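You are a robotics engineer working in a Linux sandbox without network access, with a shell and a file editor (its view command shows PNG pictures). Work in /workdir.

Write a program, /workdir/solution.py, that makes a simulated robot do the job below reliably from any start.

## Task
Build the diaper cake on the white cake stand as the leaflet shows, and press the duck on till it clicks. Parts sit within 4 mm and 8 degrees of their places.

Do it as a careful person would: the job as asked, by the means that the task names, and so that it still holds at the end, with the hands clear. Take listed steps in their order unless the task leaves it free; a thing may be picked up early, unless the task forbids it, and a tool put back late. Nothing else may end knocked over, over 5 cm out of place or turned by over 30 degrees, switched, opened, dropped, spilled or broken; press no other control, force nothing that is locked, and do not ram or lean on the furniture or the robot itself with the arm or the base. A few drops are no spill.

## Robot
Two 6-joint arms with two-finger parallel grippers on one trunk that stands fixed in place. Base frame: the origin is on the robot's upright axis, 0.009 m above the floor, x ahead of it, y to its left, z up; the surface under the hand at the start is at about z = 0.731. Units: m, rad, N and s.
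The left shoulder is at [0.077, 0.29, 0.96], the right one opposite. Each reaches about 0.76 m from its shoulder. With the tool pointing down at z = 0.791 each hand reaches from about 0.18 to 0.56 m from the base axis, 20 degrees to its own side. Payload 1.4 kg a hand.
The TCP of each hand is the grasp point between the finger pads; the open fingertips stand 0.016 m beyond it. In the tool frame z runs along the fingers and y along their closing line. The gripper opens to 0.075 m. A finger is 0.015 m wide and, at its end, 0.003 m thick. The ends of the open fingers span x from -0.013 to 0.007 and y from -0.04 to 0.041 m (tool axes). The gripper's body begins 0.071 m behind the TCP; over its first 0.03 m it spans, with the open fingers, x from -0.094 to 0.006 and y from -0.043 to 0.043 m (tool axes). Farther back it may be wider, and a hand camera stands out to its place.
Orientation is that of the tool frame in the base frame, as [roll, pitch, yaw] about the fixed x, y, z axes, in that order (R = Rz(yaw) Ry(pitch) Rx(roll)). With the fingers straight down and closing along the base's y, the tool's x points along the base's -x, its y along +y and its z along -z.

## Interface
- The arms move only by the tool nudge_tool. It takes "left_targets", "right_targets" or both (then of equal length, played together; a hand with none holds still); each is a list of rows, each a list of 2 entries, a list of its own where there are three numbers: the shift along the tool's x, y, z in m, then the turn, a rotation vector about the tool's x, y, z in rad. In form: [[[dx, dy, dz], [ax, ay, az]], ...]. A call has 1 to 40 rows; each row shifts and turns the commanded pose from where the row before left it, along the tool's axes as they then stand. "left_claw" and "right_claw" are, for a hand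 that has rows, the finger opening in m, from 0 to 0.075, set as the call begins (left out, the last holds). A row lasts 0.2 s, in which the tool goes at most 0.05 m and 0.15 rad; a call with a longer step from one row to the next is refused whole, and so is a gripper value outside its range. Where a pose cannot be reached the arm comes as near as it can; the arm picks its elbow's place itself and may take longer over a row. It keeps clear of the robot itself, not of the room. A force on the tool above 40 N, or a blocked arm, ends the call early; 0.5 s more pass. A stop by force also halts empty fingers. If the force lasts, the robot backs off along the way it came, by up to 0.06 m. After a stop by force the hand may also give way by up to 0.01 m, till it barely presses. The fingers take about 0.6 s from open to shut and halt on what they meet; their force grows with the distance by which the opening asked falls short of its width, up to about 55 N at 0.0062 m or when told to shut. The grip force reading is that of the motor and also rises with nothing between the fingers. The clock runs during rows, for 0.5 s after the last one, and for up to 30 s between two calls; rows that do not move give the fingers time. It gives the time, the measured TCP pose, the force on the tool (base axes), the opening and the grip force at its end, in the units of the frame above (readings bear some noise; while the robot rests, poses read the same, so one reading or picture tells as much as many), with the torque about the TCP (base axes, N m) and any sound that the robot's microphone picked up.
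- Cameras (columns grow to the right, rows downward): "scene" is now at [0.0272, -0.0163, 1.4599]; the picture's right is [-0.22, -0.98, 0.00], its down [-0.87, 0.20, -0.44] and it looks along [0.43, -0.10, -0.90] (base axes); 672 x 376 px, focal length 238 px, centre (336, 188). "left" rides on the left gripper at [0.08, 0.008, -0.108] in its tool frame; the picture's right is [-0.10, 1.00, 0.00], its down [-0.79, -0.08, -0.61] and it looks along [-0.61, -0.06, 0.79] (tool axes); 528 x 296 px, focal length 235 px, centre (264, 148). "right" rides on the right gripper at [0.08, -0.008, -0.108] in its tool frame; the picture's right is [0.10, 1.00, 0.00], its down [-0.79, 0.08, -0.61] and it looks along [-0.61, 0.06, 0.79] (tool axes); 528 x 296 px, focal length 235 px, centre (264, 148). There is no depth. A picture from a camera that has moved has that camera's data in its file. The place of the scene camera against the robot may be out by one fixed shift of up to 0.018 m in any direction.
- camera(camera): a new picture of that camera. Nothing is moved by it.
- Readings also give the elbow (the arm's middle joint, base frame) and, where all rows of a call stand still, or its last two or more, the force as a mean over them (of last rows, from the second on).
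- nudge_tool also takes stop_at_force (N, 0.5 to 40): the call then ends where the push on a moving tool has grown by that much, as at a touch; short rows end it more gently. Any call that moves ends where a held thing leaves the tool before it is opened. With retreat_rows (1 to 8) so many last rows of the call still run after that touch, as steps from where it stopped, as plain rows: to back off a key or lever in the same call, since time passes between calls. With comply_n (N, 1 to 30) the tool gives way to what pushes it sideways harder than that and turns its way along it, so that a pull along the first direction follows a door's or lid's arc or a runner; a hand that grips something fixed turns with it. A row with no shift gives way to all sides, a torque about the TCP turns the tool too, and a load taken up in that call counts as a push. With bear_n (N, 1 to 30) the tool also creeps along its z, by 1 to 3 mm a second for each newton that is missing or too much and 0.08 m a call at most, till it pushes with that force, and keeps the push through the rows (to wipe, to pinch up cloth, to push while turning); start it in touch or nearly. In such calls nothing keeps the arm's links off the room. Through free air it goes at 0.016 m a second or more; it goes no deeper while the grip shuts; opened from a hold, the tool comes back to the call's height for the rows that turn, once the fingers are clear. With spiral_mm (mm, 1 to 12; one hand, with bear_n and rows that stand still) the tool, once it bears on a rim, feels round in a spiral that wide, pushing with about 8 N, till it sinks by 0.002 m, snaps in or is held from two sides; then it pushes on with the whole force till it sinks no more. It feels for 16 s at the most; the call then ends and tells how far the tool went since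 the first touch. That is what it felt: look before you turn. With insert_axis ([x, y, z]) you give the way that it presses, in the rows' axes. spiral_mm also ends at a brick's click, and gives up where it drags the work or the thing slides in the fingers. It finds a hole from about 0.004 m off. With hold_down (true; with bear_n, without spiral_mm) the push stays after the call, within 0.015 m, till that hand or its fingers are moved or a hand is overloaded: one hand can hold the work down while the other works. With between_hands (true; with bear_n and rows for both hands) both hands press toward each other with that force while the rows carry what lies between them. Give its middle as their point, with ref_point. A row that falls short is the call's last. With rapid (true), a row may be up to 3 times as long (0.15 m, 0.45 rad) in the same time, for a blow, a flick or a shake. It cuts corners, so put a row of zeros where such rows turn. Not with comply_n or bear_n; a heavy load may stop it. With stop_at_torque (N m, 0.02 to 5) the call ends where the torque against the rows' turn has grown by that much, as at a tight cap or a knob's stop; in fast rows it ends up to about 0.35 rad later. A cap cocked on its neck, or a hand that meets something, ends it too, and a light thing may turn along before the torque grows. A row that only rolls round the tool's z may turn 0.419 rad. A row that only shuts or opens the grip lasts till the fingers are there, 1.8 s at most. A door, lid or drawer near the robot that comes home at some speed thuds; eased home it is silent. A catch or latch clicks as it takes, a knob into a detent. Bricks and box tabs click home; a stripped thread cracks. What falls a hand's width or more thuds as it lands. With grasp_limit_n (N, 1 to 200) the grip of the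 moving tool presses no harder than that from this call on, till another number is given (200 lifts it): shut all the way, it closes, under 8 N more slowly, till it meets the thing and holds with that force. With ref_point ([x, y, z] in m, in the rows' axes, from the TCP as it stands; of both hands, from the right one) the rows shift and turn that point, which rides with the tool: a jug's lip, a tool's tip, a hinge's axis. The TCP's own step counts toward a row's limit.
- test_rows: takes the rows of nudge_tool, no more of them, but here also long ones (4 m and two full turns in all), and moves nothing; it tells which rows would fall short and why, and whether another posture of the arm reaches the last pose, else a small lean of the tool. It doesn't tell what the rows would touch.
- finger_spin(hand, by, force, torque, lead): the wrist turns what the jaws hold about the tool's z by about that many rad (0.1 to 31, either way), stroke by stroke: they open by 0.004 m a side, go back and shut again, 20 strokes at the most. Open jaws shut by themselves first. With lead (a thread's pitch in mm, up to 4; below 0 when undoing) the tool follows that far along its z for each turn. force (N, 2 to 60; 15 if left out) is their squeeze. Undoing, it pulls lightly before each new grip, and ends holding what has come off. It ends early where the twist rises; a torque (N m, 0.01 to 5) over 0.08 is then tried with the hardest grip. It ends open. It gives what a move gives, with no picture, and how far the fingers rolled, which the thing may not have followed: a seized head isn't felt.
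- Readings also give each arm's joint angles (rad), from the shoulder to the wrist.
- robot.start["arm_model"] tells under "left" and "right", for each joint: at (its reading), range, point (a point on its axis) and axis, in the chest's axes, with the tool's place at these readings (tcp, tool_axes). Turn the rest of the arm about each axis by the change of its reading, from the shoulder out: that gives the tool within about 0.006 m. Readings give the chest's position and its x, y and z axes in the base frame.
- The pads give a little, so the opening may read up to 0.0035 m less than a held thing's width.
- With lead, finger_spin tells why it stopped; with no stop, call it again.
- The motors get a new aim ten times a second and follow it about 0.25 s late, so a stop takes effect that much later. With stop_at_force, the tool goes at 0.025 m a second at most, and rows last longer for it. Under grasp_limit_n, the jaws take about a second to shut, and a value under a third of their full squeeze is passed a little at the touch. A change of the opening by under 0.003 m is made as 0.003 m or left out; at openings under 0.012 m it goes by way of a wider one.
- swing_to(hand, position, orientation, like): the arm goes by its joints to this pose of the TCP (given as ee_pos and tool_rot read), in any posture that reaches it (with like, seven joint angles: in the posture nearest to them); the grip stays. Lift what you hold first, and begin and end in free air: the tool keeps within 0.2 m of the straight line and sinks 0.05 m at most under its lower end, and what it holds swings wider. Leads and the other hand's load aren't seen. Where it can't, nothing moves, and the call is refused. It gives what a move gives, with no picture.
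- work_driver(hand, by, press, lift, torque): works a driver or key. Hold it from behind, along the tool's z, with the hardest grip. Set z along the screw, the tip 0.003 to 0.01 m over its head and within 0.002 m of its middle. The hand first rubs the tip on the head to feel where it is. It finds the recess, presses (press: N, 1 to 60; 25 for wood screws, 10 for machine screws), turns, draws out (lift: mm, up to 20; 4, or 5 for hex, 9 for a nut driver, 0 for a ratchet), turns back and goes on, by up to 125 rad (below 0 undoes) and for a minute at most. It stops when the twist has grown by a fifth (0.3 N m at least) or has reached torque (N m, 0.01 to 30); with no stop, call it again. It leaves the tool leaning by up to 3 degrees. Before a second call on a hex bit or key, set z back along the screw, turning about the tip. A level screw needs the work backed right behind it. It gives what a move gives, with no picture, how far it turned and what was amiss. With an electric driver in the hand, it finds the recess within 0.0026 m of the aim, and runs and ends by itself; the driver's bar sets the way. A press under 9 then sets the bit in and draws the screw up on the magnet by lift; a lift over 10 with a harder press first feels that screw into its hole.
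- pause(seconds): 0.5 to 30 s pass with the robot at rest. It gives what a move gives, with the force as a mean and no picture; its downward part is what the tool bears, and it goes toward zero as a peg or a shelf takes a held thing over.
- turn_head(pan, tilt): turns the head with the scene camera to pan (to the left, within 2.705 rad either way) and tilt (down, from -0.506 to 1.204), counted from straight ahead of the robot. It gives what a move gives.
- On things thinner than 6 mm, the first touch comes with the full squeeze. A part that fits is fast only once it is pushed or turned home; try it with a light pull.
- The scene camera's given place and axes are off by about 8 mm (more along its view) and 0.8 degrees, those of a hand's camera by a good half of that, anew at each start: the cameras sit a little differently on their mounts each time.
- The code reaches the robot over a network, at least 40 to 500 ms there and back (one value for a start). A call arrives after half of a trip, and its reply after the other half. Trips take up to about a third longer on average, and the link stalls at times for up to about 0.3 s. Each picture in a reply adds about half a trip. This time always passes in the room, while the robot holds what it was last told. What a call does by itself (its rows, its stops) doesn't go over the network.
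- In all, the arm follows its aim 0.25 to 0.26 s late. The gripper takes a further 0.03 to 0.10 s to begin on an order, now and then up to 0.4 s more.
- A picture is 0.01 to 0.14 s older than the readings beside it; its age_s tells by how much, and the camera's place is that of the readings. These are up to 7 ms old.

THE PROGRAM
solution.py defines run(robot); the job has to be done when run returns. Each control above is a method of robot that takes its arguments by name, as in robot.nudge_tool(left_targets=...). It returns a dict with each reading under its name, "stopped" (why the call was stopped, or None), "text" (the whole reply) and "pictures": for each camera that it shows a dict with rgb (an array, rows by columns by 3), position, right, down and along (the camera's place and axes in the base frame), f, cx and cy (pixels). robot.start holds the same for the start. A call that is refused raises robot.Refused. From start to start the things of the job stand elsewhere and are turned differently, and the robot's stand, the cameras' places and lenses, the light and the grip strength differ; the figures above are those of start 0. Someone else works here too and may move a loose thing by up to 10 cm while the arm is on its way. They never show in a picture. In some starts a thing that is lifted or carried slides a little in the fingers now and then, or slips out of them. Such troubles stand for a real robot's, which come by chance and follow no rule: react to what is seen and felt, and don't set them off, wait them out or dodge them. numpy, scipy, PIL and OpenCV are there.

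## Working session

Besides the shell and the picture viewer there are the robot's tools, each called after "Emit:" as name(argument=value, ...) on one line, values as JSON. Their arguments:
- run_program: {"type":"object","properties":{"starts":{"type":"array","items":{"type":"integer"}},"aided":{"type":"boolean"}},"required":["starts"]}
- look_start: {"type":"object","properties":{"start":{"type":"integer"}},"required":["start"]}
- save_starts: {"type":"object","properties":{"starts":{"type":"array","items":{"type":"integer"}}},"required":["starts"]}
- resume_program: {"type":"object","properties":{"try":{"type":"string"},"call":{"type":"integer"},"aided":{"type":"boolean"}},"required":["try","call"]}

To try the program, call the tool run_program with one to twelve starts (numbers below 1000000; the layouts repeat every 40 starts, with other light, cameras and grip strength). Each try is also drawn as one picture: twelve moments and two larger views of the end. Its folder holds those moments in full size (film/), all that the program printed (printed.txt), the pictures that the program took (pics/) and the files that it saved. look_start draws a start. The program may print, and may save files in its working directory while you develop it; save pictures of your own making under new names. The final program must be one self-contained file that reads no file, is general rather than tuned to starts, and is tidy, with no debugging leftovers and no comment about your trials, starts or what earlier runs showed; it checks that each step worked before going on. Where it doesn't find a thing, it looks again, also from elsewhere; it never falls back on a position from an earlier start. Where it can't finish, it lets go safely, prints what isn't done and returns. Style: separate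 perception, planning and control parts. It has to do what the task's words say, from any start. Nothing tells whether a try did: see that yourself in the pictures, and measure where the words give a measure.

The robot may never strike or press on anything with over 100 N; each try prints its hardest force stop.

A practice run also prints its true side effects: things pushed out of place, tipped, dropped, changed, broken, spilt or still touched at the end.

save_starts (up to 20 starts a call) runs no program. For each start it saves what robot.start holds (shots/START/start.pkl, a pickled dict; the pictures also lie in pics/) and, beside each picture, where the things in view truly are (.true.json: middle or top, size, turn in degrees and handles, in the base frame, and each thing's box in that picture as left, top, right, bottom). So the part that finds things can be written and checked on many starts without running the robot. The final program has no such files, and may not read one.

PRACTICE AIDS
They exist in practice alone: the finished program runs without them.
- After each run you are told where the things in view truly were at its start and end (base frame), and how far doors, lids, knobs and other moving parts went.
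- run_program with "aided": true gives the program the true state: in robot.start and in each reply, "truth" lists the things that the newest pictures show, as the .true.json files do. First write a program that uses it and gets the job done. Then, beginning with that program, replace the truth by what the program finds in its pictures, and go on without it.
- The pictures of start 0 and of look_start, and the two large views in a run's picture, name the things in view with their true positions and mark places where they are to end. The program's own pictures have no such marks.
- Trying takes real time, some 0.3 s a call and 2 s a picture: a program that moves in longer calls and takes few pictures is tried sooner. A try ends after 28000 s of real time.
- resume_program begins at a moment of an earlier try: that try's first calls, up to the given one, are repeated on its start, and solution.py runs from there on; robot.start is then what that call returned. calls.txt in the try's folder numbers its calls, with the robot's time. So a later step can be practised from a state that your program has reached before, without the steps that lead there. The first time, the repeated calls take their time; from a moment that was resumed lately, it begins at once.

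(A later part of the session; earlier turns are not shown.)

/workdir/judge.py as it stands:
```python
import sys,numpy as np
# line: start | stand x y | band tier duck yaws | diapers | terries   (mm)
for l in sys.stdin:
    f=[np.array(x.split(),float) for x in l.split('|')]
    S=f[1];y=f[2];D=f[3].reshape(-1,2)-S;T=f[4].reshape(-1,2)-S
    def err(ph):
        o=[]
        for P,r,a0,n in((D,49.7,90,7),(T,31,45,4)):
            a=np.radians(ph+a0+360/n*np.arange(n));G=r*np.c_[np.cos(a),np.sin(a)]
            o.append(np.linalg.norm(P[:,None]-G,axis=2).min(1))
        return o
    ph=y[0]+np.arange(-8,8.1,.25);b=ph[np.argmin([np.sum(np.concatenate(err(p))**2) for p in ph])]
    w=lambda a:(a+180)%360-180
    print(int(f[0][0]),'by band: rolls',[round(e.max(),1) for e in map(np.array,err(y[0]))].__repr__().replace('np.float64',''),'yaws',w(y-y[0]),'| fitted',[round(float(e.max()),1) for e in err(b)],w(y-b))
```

Emit:
run_program(starts=[4000,4003,4007,4010,4013,4017,4021,4024,4027,4030,4033,4037])

```text
start 4000: the program ran to its end; ended at 1116 s after 624 calls; force stops 0; side effects: none; picture: runs/062_start4000/film.png
truly, at the start (base frame, m): cake stand middle [0.416, -0.068, 0.842], turned -81.0 degrees; ribbon band middle [0.392, 0.151, 0.76], turned -72.0 degrees; cake tier middle [0.602, -0.319, 0.759], turned -108.0 degrees; diaper roll middle [0.563, 0.052, 0.779], turned 46.0 degrees; diaper roll middle [0.219, -0.057, 0.779], turned 58.0 degrees; diaper roll middle [0.251, 0.181, 0.779], turned 180.0 degrees; diaper roll middle [0.223, 0.286, 0.779], turned 176.0 degrees; diaper roll middle [0.22, 0.025, 0.779], turned -163.0 degrees; diaper roll middle [0.466, 0.333, 0.779], turned -98.0 degrees; diaper roll middle [0.332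, 0.39, 0.779], turned -73.0 degrees; terry roll middle [0.379, -0.459, 0.779], turned -146.0 degrees; terry roll middle [0.424, -0.327, 0.779], turned 55.0 degrees; terry roll middle [0.388, -0.564, 0.779], turned -34.0 degrees; terry roll middle [0.287, -0.418, 0.779], turned 24.0 degrees; duck topper middle [0.296, -0.32, 0.753], turned -27.0 degrees
truly, at the end (base frame, m): cake stand middle [0.414, -0.068, 0.842], turned -81.0 degrees; ribbon band middle [0.415, -0.065, 0.776], turned 159.0 degrees; cake tier middle [0.414, -0.067, 0.865], turned 159.0 degrees; diaper roll middle [0.393, -0.114, 0.8], turned -43.0 degrees; diaper roll middle [0.372, -0.041, 0.8], turned 79.0 degrees; diaper roll middle [0.365, -0.082, 0.8], turned 130.0 degrees; diaper roll middle [0.41, -0.019, 0.8], turned -148.0 degrees; terry roll middle [0.403, -0.041, 0.889], turned -148.0 degrees; terry roll middle [0.428, -0.097, 0.889], turned 139.0 degrees; terry roll middle [0.442, -0.055, 0.889], turned 39.0 degrees; terry roll middle [0.387, -0.082, 0.889], turned 107.0 degrees; duck topper middle [0.413, -0.068, 0.969], turned 160.0 degrees; wide purple spool middle [0.241, 0.563, 0.771], turned 6.0 degrees; wide pink spool middle [0.234, 0.63, 0.771], turned 6.0 degrees; wide teal spool middle [0.227, 0.697, 0.771], turned 6.0 degrees; narrow yellow spool middle [0.366, 0.569, 0.771], turned 6.0 degrees
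The cake is built and the duck has clicked.

start 4003: the program ran to its end; ended at 1423 s after 846 calls; force stops 0; side effects: none; picture: runs/062_start4003/film.png
truly, at the start (base frame, m): cake stand middle [0.443, 0.014, 0.841], turned -77.0 degrees; ribbon band middle [0.469, 0.233, 0.759], turned 94.0 degrees; cake tier middle [0.574, -0.163, 0.758], turned -88.0 degrees; diaper roll middle [0.615, 0.086, 0.778], turned 37.0 degrees; diaper roll middle [0.288, 0.048, 0.778], turned 80.0 degrees; diaper roll middle [0.322, -0.083, 0.778], turned 107.0 degrees; diaper roll middle [0.295, 0.329, 0.778], turned -12.0 degrees; diaper roll middle [0.255, 0.219, 0.778], turned -97.0 degrees; diaper roll middle [0.382, 0.364, 0.778], turned -125.0 degrees; diaper roll middle [0.201, 0.338, 0.778], turned -162.0 degrees; terry roll middle [0.625, -0.317, 0.778], turned -175.0 degrees; terry roll middle [0.392, -0.285, 0.778], turned -165.0 degrees; terry roll middle [0.423, -0.457, 0.778], turned -68.0 degrees; terry roll middle [0.443, -0.355, 0.778], turned -132.0 degrees; duck topper middle [0.538, -0.335, 0.752], turned 60.0 degrees
truly, at the end (base frame, m): cake stand middle [0.442, 0.013, 0.841], turned -77.0 degrees; ribbon band middle [0.445, 0.013, 0.775], turned 88.0 degrees; cake tier middle [0.442, 0.014, 0.864], turned 87.0 degrees; diaper roll middle [0.456, 0.063, 0.799], turned -18.0 degrees; diaper roll middle [0.392, 0.018, 0.799], turned -147.0 degrees; diaper roll middle [0.452, -0.035, 0.799], turned -117.0 degrees; diaper roll middle [0.413, 0.055, 0.799], turned -126.0 degrees; diaper roll middle [0.408, -0.022, 0.799], turned 164.0 degrees; terry roll middle [0.467, 0.033, 0.888], turned -125.0 degrees; terry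 roll middle [0.422, 0.036, 0.888], turned -134.0 degrees; terry roll middle [0.464, -0.009, 0.888], turned 43.0 degrees; terry roll middle [0.42, -0.007, 0.888], turned -79.0 degrees; duck topper middle [0.443, 0.014, 0.968], turned 85.0 degrees; wide purple spool middle [0.196, 0.638, 0.77], turned 13.0 degrees; wide pink spool middle [0.181, 0.704, 0.77], turned 13.0 degrees; narrow yellow spool middle [0.32, 0.659, 0.77], turned 13.0 degrees
The cake is built and the duck has clicked.

start 4007: the program ran to its end; ended at 1995 s after 1070 calls; force stops 0; side effects: none; picture: runs/062_start4007/film.png
truly, at the start (base frame, m): cake stand middle [0.512, 0.056, 0.846], turned -177.0 degrees; ribbon band middle [0.529, 0.272, 0.764], turned -97.0 degrees; cake tier middle [0.707, -0.161, 0.763], turned 145.0 degrees; diaper roll middle [0.375, 0.259, 0.784], turned 33.0 degrees; diaper roll middle [0.294, 0.161, 0.784], turned -87.0 degrees; diaper roll middle [0.354, 0.084, 0.784], turned 74.0 degrees; diaper roll middle [0.371, -0.05, 0.784], turned 31.0 degrees; diaper roll middle [0.278, 0.227, 0.784], turned -176.0 degrees; diaper roll middle [0.423, 0.402, 0.784], turned -9.0 degrees; diaper roll middle [0.3, 0.344, 0.784], turned -102.0 degrees; terry roll middle [0.349, -0.232, 0.784], turned 47.0 degrees; terry roll middle [0.517, -0.346, 0.784], turned 21.0 degrees; terry roll middle [0.359, -0.135, 0.784], turned -16.0 degrees; terry roll middle [0.35, -0.311, 0.784], turned 172.0 degrees; duck topper middle [0.461, -0.163, 0.758], turned -148.0 degrees
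truly, at the end (base frame, m): cake stand middle [0.512, 0.056, 0.846], turned -177.0 degrees; ribbon band middle [0.514, 0.058, 0.78], turned 141.0 degrees; cake tier middle [0.512, 0.057, 0.869], turned 141.0 degrees; diaper roll middle [0.479, 0.096, 0.805], turned -4.0 degrees; diaper roll middle [0.461, 0.058, 0.805], turned 145.0 degrees; diaper roll middle [0.524, 0.009, 0.805], turned -84.0 degrees; diaper roll middle [0.479, 0.02, 0.805], turned -85.0 degrees; terry roll middle [0.51, 0.087, 0.894], turned 50.0 degrees; terry roll middle [0.516, 0.028, 0.894], turned 59.0 degrees; terry roll middle [0.544, 0.06, 0.894], turned 37.0 degrees; terry roll middle [0.481, 0.052, 0.894], turned -137.0 degrees; duck topper middle [0.511, 0.057, 0.974], turned 141.0 degrees; wide purple spool middle [0.349, 0.683, 0.776], turned 2.0 degrees; wide pink spool middle [0.346, 0.75, 0.776], turned 2.0 degrees; narrow yellow spool middle [0.474, 0.681, 0.776], turned 2.0 degrees; spool rest middle [0.345, 0.784, 0.748], turned -88.0 degrees
The cake is built and the duck has clicked.

start 4010: the program ran to its end; ended at 1451 s after 787 calls; force stops 0; side effects: none; picture: runs/062_start4010/film.png
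truly, at the start (base frame, m): cake stand middle [0.587, -0.14, 0.84], turned -18.0 degrees; ribbon band middle [0.645, 0.056, 0.758], turned -103.0 degrees; cake tier middle [0.63, -0.444, 0.757], turned -112.0 degrees; diaper roll middle [0.542, 0.177, 0.778], turned 86.0 degrees; diaper roll middle [0.415, 0.03, 0.778], turned -40.0 degrees; diaper roll middle [0.702, 0.173, 0.778], turned -173.0 degrees; diaper roll middle [0.345, -0.057, 0.778], turned -120.0 degrees; diaper roll middle [0.483, 0.126, 0.778], turned 79.0 degrees; diaper roll middle [0.47, 0.254, 0.778], turned -26.0 degrees; diaper roll middle [0.621, 0.308, 0.778], turned 2.0 degrees; terry roll middle [0.367, -0.208, 0.778], turned 42.0 degrees; terry roll middle [0.406, -0.138, 0.778], turned -60.0 degrees; terry roll middle [0.284, -0.434, 0.778], turned 71.0 degrees; terry roll middle [0.471, -0.341, 0.778], turned 159.0 degrees; duck topper middle [0.46, -0.596, 0.752], turned 84.0 degrees; wide purple spool middle [0.583, 0.511, 0.77], turned -13.0 degrees
truly, at the end (base frame, m): cake stand middle [0.587, -0.139, 0.84], turned -18.0 degrees; ribbon band middle [0.588, -0.137, 0.774], turned 147.0 degrees; cake tier middle [0.586, -0.139, 0.863], turned 149.0 degrees; diaper roll middle [0.593, -0.091, 0.799], turned 69.0 degrees; diaper roll middle [0.536, -0.142, 0.799], turned 128.0 degrees; diaper roll middle [0.559, -0.18, 0.799], turned -142.0 degrees; diaper roll middle [0.55, -0.102, 0.799], turned -32.0 degrees; terry roll middle [0.579, -0.109, 0.888], turned 58.0 degrees; terry roll middle [0.594, -0.17, 0.888], turned -27.0 degrees; terry roll middle [0.557, -0.145, 0.888], turned 156.0 degrees; terry roll middle [0.616, -0.133, 0.888], turned -170.0 degrees; duck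 topper middle [0.586, -0.139, 0.967], turned 146.0 degrees
The cake is built and the duck has clicked.

start 4013: the program ran to its end; ended at 1088 s after 646 calls; force stops 0; side effects: none; picture: runs/062_start4013/film.png
truly, at the start (base frame, m): cake stand middle [0.426, -0.142, 0.842], turned -100.0 degrees; ribbon band middle [0.583, 0.121, 0.76], turned 142.0 degrees; cake tier middle [0.631, -0.292, 0.759], turned -162.0 degrees; diaper roll middle [0.342, 0.196, 0.78], turned -26.0 degrees; diaper roll middle [0.417, 0.108, 0.78], turned -73.0 degrees; diaper roll middle [0.538, 0.357, 0.78], turned -112.0 degrees; diaper roll middle [0.297, -0.016, 0.78], turned -26.0 degrees; diaper roll middle [0.444, 0.265, 0.78], turned 94.0 degrees; diaper roll middle [0.391, 0.359, 0.78], turned -163.0 degrees; diaper roll middle [0.42, 0.191, 0.78], turned 24.0 degrees; terry roll middle [0.611, -0.066, 0.78], turned 70.0 degrees; terry roll middle [0.315, -0.294, 0.78], turned 163.0 degrees; terry roll middle [0.269, -0.108, 0.78], turned -45.0 degrees; terry roll middle [0.3, -0.554, 0.78], turned 139.0 degrees; duck topper middle [0.441, -0.372, 0.754], turned -123.0 degrees; wide purple spool middle [0.512, 0.555, 0.772], turned -15.0 degrees
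truly, at the end (base frame, m): cake stand middle [0.426, -0.142, 0.842], turned -100.0 degrees; ribbon band middle [0.427, -0.144, 0.776], turned 46.0 degrees; cake tier middle [0.426, -0.142, 0.865], turned 46.0 degrees; diaper roll middle [0.4, -0.185, 0.801], turned -67.0 degrees; diaper roll middle [0.377, -0.148, 0.801], turned 78.0 degrees; diaper roll middle [0.429, -0.093, 0.801], turned 128.0 degrees; diaper roll middle [0.39, -0.107, 0.801], turned -49.0 degrees; terry roll middle [0.395, -0.143, 0.89], turned 16.0 degrees; terry roll middle [0.425, -0.172, 0.89], turned 178.0 degrees; terry roll middle [0.425, -0.112, 0.89], turned -37.0 degrees; duck topper middle [0.427, -0.142, 0.97], turned 46.0 degrees; wide purple spool middle [0.512, 0.555, 0.772], turned -15.0 degrees
The cake is built and the duck has clicked.

start 4017: the program ran to its end; ended at 1329 s after 779 calls; force stops 0; side effects: none; picture: runs/062_start4017/film.png
truly, at the start (base frame, m): cake stand middle [0.411, 0.115, 0.852], turned -78.0 degrees; ribbon band middle [0.43, 0.363, 0.77], turned -72.0 degrees; cake tier middle [0.53, -0.093, 0.769], turned 39.0 degrees; diaper roll middle [0.535, 0.243, 0.789], turned -124.0 degrees; diaper roll middle [0.234, 0.358, 0.789], turned 110.0 degrees; diaper roll middle [0.271, 0.273, 0.789], turned -1.0 degrees; diaper roll middle [0.459, 0.506, 0.789], turned 13.0 degrees; diaper roll middle [0.202, 0.533, 0.789], turned 170.0 degrees; diaper roll middle [0.247, 0.466, 0.789], turned 167.0 degrees; diaper roll middle [0.332, 0.517, 0.789], turned -157.0 degrees; terry roll middle [0.338, -0.25, 0.789], turned -178.0 degrees; terry roll middle [0.385, -0.133, 0.789], turned -134.0 degrees; terry roll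 middle [0.269, 0.014, 0.789], turned -48.0 degrees; terry roll middle [0.227, 0.123, 0.789], turned 74.0 degrees; duck topper middle [0.533, -0.291, 0.763], turned -90.0 degrees; diaper cake leaflet middle [0.659, 0.463, 0.88], turned -70.0 degrees
truly, at the end (base frame, m): cake stand middle [0.411, 0.115, 0.852], turned -78.0 degrees; ribbon band middle [0.41, 0.117, 0.786], turned -155.0 degrees; cake tier middle [0.411, 0.115, 0.875], turned -157.0 degrees; diaper roll middle [0.371, 0.148, 0.81], turned -166.0 degrees; diaper roll middle [0.43, 0.069, 0.81], turned -12.0 degrees; diaper roll middle [0.362, 0.107, 0.81], turned -10.0 degrees; diaper roll middle [0.388, 0.072, 0.81], turned 97.0 degrees; terry roll middle [0.422, 0.144, 0.899], turned 168.0 degrees; terry roll middle [0.401, 0.087, 0.899], turned -115.0 degrees; terry roll middle [0.439, 0.106, 0.899], turned -7.0 degrees; terry roll middle [0.382, 0.126, 0.899], turned 160.0 degrees; duck topper middle [0.41, 0.115, 0.979], turned -149.0 degrees; wide purple spool middle [0.16, 0.738, 0.781], turned 13.0 degrees; narrow yellow spool middle [0.284, 0.759, 0.781], turned 13.0 degrees; wide pink spool middle [0.146, 0.804, 0.781], turned 13.0 degrees
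Setback: the cake tier lies so that it needs another grasp
Setback: the duck topper does not go down into its place
The cake is built and the duck has clicked.

start 4021: the program ran to its end; ended at 1577 s after 761 calls; force stops 0; side effects: none; picture: runs/062_start4021/film.png
truly, at the start (base frame, m): cake stand middle [0.574, -0.078, 0.855], turned -74.0 degrees; ribbon band middle [0.571, 0.134, 0.773], turned 9.0 degrees; cake tier middle [0.767, -0.27, 0.772], turned 59.0 degrees; diaper roll middle [0.459, -0.273, 0.792], turned -146.0 degrees; diaper roll middle [0.372, -0.034, 0.792], turned 87.0 degrees; diaper roll middle [0.415, 0.203, 0.792], turned 122.0 degrees; diaper roll middle [0.375, 0.278, 0.792], turned -10.0 degrees; diaper roll middle [0.454, 0.075, 0.792], turned -28.0 degrees; diaper roll middle [0.595, 0.306, 0.792], turned -87.0 degrees; diaper roll middle [0.359, 0.117, 0.792], turned 119.0 degrees; terry roll middle [0.535, -0.247, 0.792], turned -54.0 degrees; terry roll middle [0.582, -0.454, 0.792], turned -83.0 degrees; terry roll middle [0.561, -0.331, 0.792], turned 56.0 degrees; terry roll middle [0.502, -0.428, 0.792], turned -175.0 degrees; duck topper middle [0.785, -0.423, 0.766], turned 155.0 degrees; wide purple spool middle [0.332, 0.55, 0.784], turned 12.0 degrees
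truly, at the end (base frame, m): cake stand middle [0.574, -0.078, 0.855], turned -74.0 degrees; ribbon band middle [0.577, -0.079, 0.789], turned 48.0 degrees; cake tier middle [0.575, -0.079, 0.878], turned 50.0 degrees; diaper roll middle [0.526, -0.086, 0.813], turned -105.0 degrees; diaper roll middle [0.538, -0.045, 0.813], turned 46.0 degrees; diaper roll middle [0.549, -0.121, 0.813], turned 43.0 degrees; diaper roll middle [0.577, -0.027, 0.813], turned -10.0 degrees; terry roll middle [0.577, -0.107, 0.902], turned -8.0 degrees; terry roll middle [0.573, -0.046, 0.902], turned 139.0 degrees; terry roll middle [0.545, -0.08, 0.902], turned -160.0 degrees; duck topper middle [0.575, -0.077, 0.982], turned 43.0 degrees; wide purple spool middle [0.332, 0.55, 0.784], turned 12.0 degrees; wide pink spool middle [0.319, 0.617, 0.784], turned 12.0 degrees; wide teal spool middle [0.305, 0.683, 0.784], turned 12.0 degrees; spool rest middle [0.312, 0.65, 0.757], turned -78.0 degrees; wide cream spool middle [0.291, 0.749, 0.784], turned 12.0 degrees
The cake is built and the duck has clicked.

start 4024: the program ran to its end; ended at 1466 s after 720 calls; force stops 0; side effects: none; picture: runs/062_start4024/film.png
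truly, at the start (base frame, m): cake stand middle [0.553, 0.123, 0.844], turned -83.0 degrees; ribbon band middle [0.582, 0.472, 0.762], turned -95.0 degrees; cake tier middle [0.751, -0.062, 0.761], turned 177.0 degrees; diaper roll middle [0.37, 0.071, 0.782], turned -113.0 degrees; diaper roll middle [0.31, 0.42, 0.782], turned 125.0 degrees; diaper roll middle [0.492, 0.312, 0.782], turned 13.0 degrees; diaper roll middle [0.385, 0.345, 0.782], turned -6.0 degrees; diaper roll middle [0.44, 0.43, 0.782], turned 147.0 degrees; diaper roll middle [0.347, 0.158, 0.782], turned -148.0 degrees; diaper roll middle [0.332, 0.559, 0.782], turned -39.0 degrees; terry roll middle [0.437, -0.25, 0.782], turned -65.0 degrees; terry roll middle [0.647, -0.213, 0.782], turned 79.0 degrees; terry roll middle [0.584, -0.265, 0.782], turned 158.0 degrees; terry roll middle [0.415, -0.056, 0.782], turned 63.0 degrees; duck topper middle [0.544, -0.045, 0.756], turned 52.0 degrees; wide purple spool middle [0.327, 0.754, 0.774], turned 9.0 degrees
truly, at the end (base frame, m): cake stand middle [0.553, 0.123, 0.844], turned -83.0 degrees; ribbon band middle [0.554, 0.125, 0.778], turned 138.0 degrees; cake tier middle [0.553, 0.123, 0.867], turned 138.0 degrees; diaper roll middle [0.524, 0.162, 0.803], turned -175.0 degrees; diaper roll middle [0.518, 0.087, 0.803], turned 20.0 degrees; diaper roll middle [0.562, 0.075, 0.803], turned 179.0 degrees; diaper roll middle [0.502, 0.127, 0.803], turned -123.0 degrees; terry roll middle [0.552, 0.154, 0.892], turned -65.0 degrees; terry roll middle [0.523, 0.12, 0.892], turned 75.0 degrees; terry roll middle [0.556, 0.092, 0.892], turned -161.0 degrees; terry roll middle [0.583, 0.124, 0.892], turned 100.0 degrees; duck topper middle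 [0.552, 0.124, 0.972], turned 138.0 degrees; wide purple spool middle [0.327, 0.754, 0.774], turned 9.0 degrees; wide pink spool middle [0.317, 0.821, 0.774], turned 9.0 degrees
The cake is built and the duck has clicked.

start 4027: the program ran to its end; ended at 1349 s after 796 calls; force stops 0; side effects: none; picture: runs/062_start4027/film.png
truly, at the start (base frame, m): cake stand middle [0.581, -0.005, 0.845], turned -83.0 degrees; ribbon band middle [0.6, 0.213, 0.763], turned -169.0 degrees; cake tier middle [0.713, -0.277, 0.762], turned 142.0 degrees; diaper roll middle [0.429, 0.132, 0.782], turned -66.0 degrees; diaper roll middle [0.4, 0.229, 0.782], turned -156.0 degrees; diaper roll middle [0.38, 0.42, 0.782], turned -142.0 degrees; diaper roll middle [0.433, -0.028, 0.782], turned 14.0 degrees; diaper roll middle [0.389, 0.335, 0.782], turned 94.0 degrees; diaper roll middle [0.479, 0.425, 0.782], turned -93.0 degrees; terry roll middle [0.446, -0.201, 0.782], turned 157.0 degrees; terry roll middle [0.426, -0.35, 0.782], turned 14.0 degrees; terry roll middle [0.451, -0.12, 0.782], turned -98.0 degrees; terry roll middle [0.552, -0.241, 0.782], turned 142.0 degrees; duck topper middle [0.512, -0.362, 0.756], turned -138.0 degrees
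truly, at the end (base frame, m): cake stand middle [0.584, -0.007, 0.845], turned -83.0 degrees; ribbon band middle [0.584, -0.004, 0.779], turned 178.0 degrees; cake tier middle [0.584, -0.006, 0.868], turned -176.0 degrees; diaper roll middle [0.545, -0.038, 0.803], turned 136.0 degrees; diaper roll middle [0.536, 0.004, 0.803], turned 168.0 degrees; diaper roll middle [0.584, -0.056, 0.803], turned 30.0 degrees; diaper roll middle [0.563, 0.037, 0.803], turned 54.0 degrees; terry roll middle [0.562, -0.027, 0.892], turned -150.0 degrees; terry roll middle [0.604, -0.029, 0.892], turned 42.0 degrees; terry roll middle [0.564, 0.014, 0.892], turned -76.0 degrees; terry roll middle [0.606, 0.013, 0.892], turned 172.0 degrees; duck topper middle [0.583, -0.007, 0.972], turned 180.0 degrees; wide purple spool middle [0.363, 0.634, 0.774], turned 10.0 degrees; wide pink spool middle [0.351, 0.7, 0.774], turned 10.0 degrees; wide teal spool middle [0.34, 0.767, 0.774], turned 10.0 degrees; spool rest middle [0.346, 0.734, 0.747], turned -80.0 degrees
The cake is built and the duck has clicked.

start 4030: the program ran to its end; ended at 1313 s after 674 calls; force stops 0; side effects: none; picture: runs/062_start4030/film.png
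truly, at the start (base frame, m): cake stand middle [0.424, 0.02, 0.854], turned -87.0 degrees; ribbon band middle [0.436, 0.268, 0.772], turned -97.0 degrees; cake tier middle [0.196, -0.303, 0.771], turned -17.0 degrees; diaper roll middle [0.228, 0.081, 0.792], turned 123.0 degrees; diaper roll middle [0.271, 0.173, 0.792], turned 58.0 degrees; diaper roll middle [0.326, 0.498, 0.792], turned 140.0 degrees; diaper roll middle [0.305, 0.271, 0.792], turned -5.0 degrees; diaper roll middle [0.453, 0.415, 0.792], turned 92.0 degrees; diaper roll middle [0.261, 0.368, 0.792], turned 134.0 degrees; diaper roll middle [0.334, 0.399, 0.792], turned 158.0 degrees; terry roll middle [0.455, -0.283, 0.792], turned -84.0 degrees; terry roll middle [0.328, -0.163, 0.792], turned -43.0 degrees; terry roll middle [0.241, -0.124, 0.792], turned 142.0 degrees; terry roll middle [0.199, -0.027, 0.792], turned 97.0 degrees; duck topper middle [0.53, -0.186, 0.766], turned -130.0 degrees; wide purple spool middle [0.336, 0.672, 0.784], turned -3.0 degrees
truly, at the end (base frame, m): cake stand middle [0.424, 0.02, 0.854], turned -87.0 degrees; ribbon band middle [0.423, 0.023, 0.788], turned -164.0 degrees; cake tier middle [0.424, 0.022, 0.877], turned -162.0 degrees; diaper roll middle [0.396, -0.02, 0.813], turned 34.0 degrees; diaper roll middle [0.437, -0.027, 0.813], turned 55.0 degrees; diaper roll middle [0.389, 0.058, 0.813], turned 42.0 degrees; diaper roll middle [0.375, 0.017, 0.813], turned 21.0 degrees; diaper roll middle [0.431, 0.069, 0.813], turned 155.0 degrees; terry roll middle [0.396, 0.036, 0.902], turned -87.0 degrees; terry roll middle [0.451, 0.005, 0.902], turned -3.0 degrees; terry roll middle [0.439, 0.048, 0.902], turned 125.0 degrees; terry roll middle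 [0.408, -0.006, 0.902], turned -1.0 degrees; duck topper middle [0.423, 0.02, 0.981], turned -164.0 degrees; wide purple spool middle [0.336, 0.672, 0.784], turned -3.0 degrees; wide pink spool middle [0.34, 0.74, 0.784], turned -3.0 degrees; narrow yellow spool middle [0.46, 0.658, 0.784], turned -3.0 degrees
Setback: the cake tier has slipped out of the fingers
The cake is built and the duck has clicked.

start 4033: the program ran to its end; ended at 1355 s after 633 calls; force stops 0; side effects: none; picture: runs/062_start4033/film.png
truly, at the start (base frame, m): cake stand middle [0.434, -0.039, 0.847], turned -94.0 degrees; ribbon band middle [0.513, 0.178, 0.765], turned -73.0 degrees; cake tier middle [0.614, -0.202, 0.764], turned 0.0 degrees; diaper roll middle [0.337, 0.405, 0.784], turned -146.0 degrees; diaper roll middle [0.367, 0.114, 0.784], turned -160.0 degrees; diaper roll middle [0.273, -0.175, 0.784], turned -24.0 degrees; diaper roll middle [0.268, -0.007, 0.784], turned -114.0 degrees; diaper roll middle [0.3, 0.208, 0.784], turned -179.0 degrees; diaper roll middle [0.334, 0.302, 0.784], turned 12.0 degrees; diaper roll middle [0.428, 0.344, 0.784], turned 5.0 degrees; terry roll middle [0.249, -0.344, 0.784], turned 172.0 degrees; terry roll middle [0.292, -0.27, 0.784], turned 180.0 degrees; terry roll middle [0.577, -0.379, 0.784], turned 171.0 degrees; terry roll middle [0.447, -0.225, 0.784], turned 37.0 degrees; duck topper middle [0.372, -0.478, 0.758], turned 62.0 degrees; wide purple spool middle [0.349, 0.588, 0.776], turned -1.0 degrees
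truly, at the end (base frame, m): cake stand middle [0.433, -0.04, 0.847], turned -94.0 degrees; ribbon band middle [0.435, -0.039, 0.781], turned 131.0 degrees; cake tier middle [0.433, -0.04, 0.87], turned 131.0 degrees; diaper roll middle [0.393, -0.074, 0.805], turned -155.0 degrees; diaper roll middle [0.435, -0.091, 0.805], turned -135.0 degrees; diaper roll middle [0.452, 0.005, 0.805], turned -21.0 degrees; diaper roll middle [0.384, -0.029, 0.805], turned -133.0 degrees; diaper roll middle [0.41, 0.004, 0.805], turned -24.0 degrees; terry roll middle [0.403, -0.038, 0.894], turned -124.0 degrees; terry roll middle [0.437, -0.009, 0.894], turned -178.0 degrees; terry roll middle [0.43, -0.071, 0.894], turned -126.0 degrees; terry roll middle [0.463, -0.042, 0.894], turned 43.0 degrees; duck topper middle [0.432, -0.04, 0.974], turned 128.0 degrees; wide purple spool middle [0.349, 0.588, 0.776], turned -1.0 degrees; wide pink spool middle [0.35, 0.656, 0.776], turned -1.0 degrees; wide teal spool middle [0.35, 0.723, 0.776], turned -1.0 degrees
The cake is built and the duck has clicked.

start 4037: the program ran to its end; ended at 1528 s after 822 calls; force stops 0; side effects: none; picture: runs/062_start4037/film.png
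truly, at the start (base frame, m): cake stand middle [0.566, -0.031, 0.839], turned -11.0 degrees; ribbon band middle [0.641, 0.176, 0.757], turned -102.0 degrees; cake tier middle [0.741, -0.279, 0.756], turned 73.0 degrees; diaper roll middle [0.39, 0.097, 0.776], turned -43.0 degrees; diaper roll middle [0.414, 0.318, 0.776], turned -82.0 degrees; diaper roll middle [0.42, 0.391, 0.776], turned -29.0 degrees; diaper roll middle [0.687, 0.323, 0.776], turned -32.0 degrees; diaper roll middle [0.478, 0.205, 0.776], turned -9.0 degrees; diaper roll middle [0.393, 0.228, 0.776], turned -92.0 degrees; diaper roll middle [0.53, 0.333, 0.776], turned 95.0 degrees; terry roll middle [0.458, -0.381, 0.776], turned -87.0 degrees; terry roll middle [0.603, -0.369, 0.776], turned 50.0 degrees; terry roll middle [0.46, -0.173, 0.776], turned -120.0 degrees; terry roll middle [0.333, -0.402, 0.776], turned -84.0 degrees; duck topper middle [0.347, -0.251, 0.75], turned -31.0 degrees; wide purple spool middle [0.528, 0.617, 0.768], turned -8.0 degrees
truly, at the end (base frame, m): cake stand middle [0.566, -0.031, 0.839], turned -11.0 degrees; ribbon band middle [0.567, -0.03, 0.773], turned 132.0 degrees; cake tier middle [0.566, -0.031, 0.862], turned 133.0 degrees; diaper roll middle [0.57, -0.082, 0.797], turned -36.0 degrees; diaper roll middle [0.54, 0.01, 0.797], turned -101.0 degrees; diaper roll middle [0.516, -0.024, 0.797], turned -74.0 degrees; diaper roll middle [0.531, -0.066, 0.797], turned -14.0 degrees; terry roll middle [0.534, -0.032, 0.886], turned -83.0 degrees; terry roll middle [0.598, -0.032, 0.886], turned 79.0 degrees; terry roll middle [0.565, -0.061, 0.886], turned -82.0 degrees; terry roll middle [0.567, 0.001, 0.886], turned 67.0 degrees; duck topper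 middle [0.566, -0.031, 0.966], turned 132.0 degrees
The cake is built and the duck has clicked.
```

```bash
cd /workdir && cmp solution.py final_v6.py && echo same && python judge.py <<E
4000|414 -68|159 159 160|393 -114 372 -41 365 -82 410 -19|403 -41 428 -97 442 -55 387 -82
4003|442 13|88 87 85|456 63 392 18 452 -35 413 55 408 -22|467 33 422 36 464 -9 420 -7
4007|512 56|141 141 141|479 96 461 58 524 9 479 20|510 87 516 28 544 60 481 52
4010|587 -139|147 149 146|593 -91 536 -142 559 -180 550 -102|579 -109 594 -170 557 -145 616 -133
4013|426 -142|46 46 46|400 -185 377 -148 429 -93 390 -107|395 -143 425 -172 425 -112
4017|411 115|-155 -157 -149|371 148 430 69 362 107 388 72|422 144 401 87 439 106 382 126
4021|574 -78|48 50 43|526 -86 538 -45 549 -121 577 -27|577 -107 573 -46 545 -80
4024|553 123|138 138 138|524 162 518 87 562 75 502 127|552 154 523 120 556 92 583 124
4027|584 -7|178 -176 180|545 -38 536 4 584 -56 563 37|562 -27 604 -29 564 14 606 13
4030|424 20|-164 -162 -164|396 -20 437 -27 389 58 375 17 431 69|396 36 451 5 439 48 408 -6
4033|433 -40|131 131 128|393 -74 435 -91 452 5 384 -29 410 4|403 -38 437 -9 430 -71 463 -42
4037|566 -31|132 133 132|570 -82 540 10 516 -24 531 -66|534 -32 598 -32 565 -61 567 1
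E
wc solution.py; ls runs | tail -14; ls runs/062_start4030 | head
```

```text
same
4000 by band: rolls [(3.2), (2.1)] yaws [0. 0. 1.] | fitted [2.8, 2.2] [0.5 0.5 1.5]
4003 by band: rolls [(3.3), (2.6)] yaws [ 0. -1. -3.] | fitted [2.4, 2.0] [ 1.75  0.75 -1.25]
4007 by band: rolls [(3.1), (2.9)] yaws [0. 0. 0.] | fitted [2.9, 3.0] [0.25 0.25 0.25]
4010 by band: rolls [(2.7), (1.6)] yaws [ 0.  2. -1.] | fitted [2.8, 1.7] [ 0.25  2.25 -0.75]
4013 by band: rolls [(1.8), (1.8)] yaws [0. 0. 0.] | fitted [1.6, 1.9] [-0.25 -0.25 -0.25]
4017 by band: rolls [(2.5), (2.0)] yaws [ 0. -2.  6.] | fitted [2.3, 2.4] [ 1.25 -0.75  7.25]
4021 by band: rolls [(1.4), (2.4)] yaws [ 0.  2. -5.] | fitted [1.4, 2.4] [ 0.  2. -5.]
4024 by band: rolls [(2.0), (1.7)] yaws [0. 0. 0.] | fitted [2.0, 1.7] [0. 0. 0.]
4027 by band: rolls [(1.9), (2.0)] yaws [0. 6. 2.] | fitted [1.1, 2.0] [-1.25  4.75  0.75]
4030 by band: rolls [(2.1), (1.5)] yaws [0. 2. 0.] | fitted [2.1, 1.6] [-0.25  1.75 -0.25]
4033 by band: rolls [(2.9), (1.8)] yaws [ 0.  0. -3.] | fitted [2.8, 1.4] [ 0.75  0.75 -2.25]
4037 by band: rolls [(3.0), (2.8)] yaws [0. 1. 0.] | fitted [1.8, 1.7] [-2.25 -1.25 -2.25]
  2566  16355 136812 solution.py
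061_start3079
061_start3109
062_start4000
062_start4003
062_start4007
062_start4010
062_start4013
062_start4017
062_start4021
062_start4024
062_start4027
062_start4030
062_start4033
062_start4037
calls.txt
film
film.png
pics
printed.txt
solution.py
```

```bash
cd /workdir && grep -nE "open\(|pickle|imwrite|truth|np\.load|\.save\(" solution.py | head; cat judge.py | head -60
```

```text
import sys,numpy as np
# line: start | stand x y | band tier duck yaws | diapers | terries   (mm)
for l in sys.stdin:
    f=[np.array(x.split(),float) for x in l.split('|')]
    S=f[1];y=f[2];D=f[3].reshape(-1,2)-S;T=f[4].reshape(-1,2)-S
    def err(ph):
        o=[]
        for P,r,a0,n in((D,49.7,90,7),(T,31,45,4)):
            a=np.radians(ph+a0+360/n*np.arange(n));G=r*np.c_[np.cos(a),np.sin(a)]
            o.append(np.linalg.norm(P[:,None]-G,axis=2).min(1))
        return o
    ph=y[0]+np.arange(-8,8.1,.25);b=ph[np.argmin([np.sum(np.concatenate(err(p))**2) for p in ph])]
    w=lambda a:(a+180)%360-180
    print(int(f[0][0]),'by band: rolls',[round(e.max(),1) for e in map(np.array,err(y[0]))].__repr__().replace('np.float64',''),'yaws',w(y-y[0]),'| fitted',[round(float(e.max()),1) for e in err(b)],w(y-b))
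```

View /workdir/runs/062_start4030/film.png

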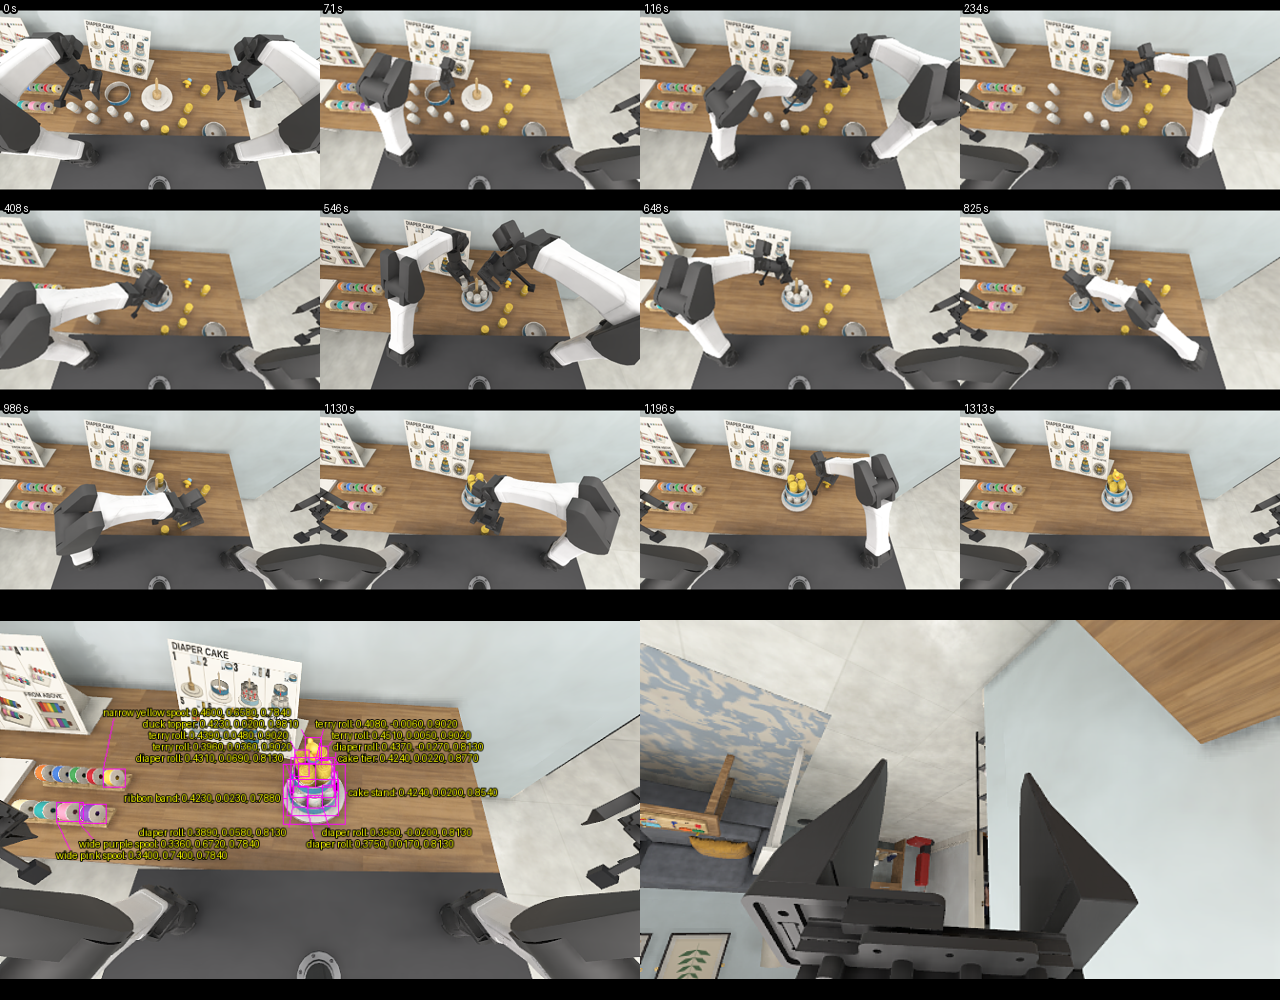

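```bash
cd /workdir && for d in runs/062_*; do echo "== $d $(cmp $d/solution.py solution.py && echo same)"; cat $d/printed.txt; done
```

```text
== runs/062_start4000 same
The cake is built and the duck has clicked.
== runs/062_start4003 same
The cake is built and the duck has clicked.
== runs/062_start4007 same
The cake is built and the duck has clicked.
== runs/062_start4010 same
The cake is built and the duck has clicked.
== runs/062_start4013 same
The cake is built and the duck has clicked.
== runs/062_start4017 same
Setback: the cake tier lies so that it needs another grasp
Setback: the duck topper does not go down into its place
The cake is built and the duck has clicked.
== runs/062_start4021 same
The cake is built and the duck has clicked.
== runs/062_start4024 same
The cake is built and the duck has clicked.
== runs/062_start4027 same
The cake is built and the duck has clicked.
== runs/062_start4030 same
Setback: the cake tier has slipped out of the fingers
The cake is built and the duck has clicked.
== runs/062_start4033 same
The cake is built and the duck has clicked.
== runs/062_start4037 same
The cake is built and the duck has clicked.
```

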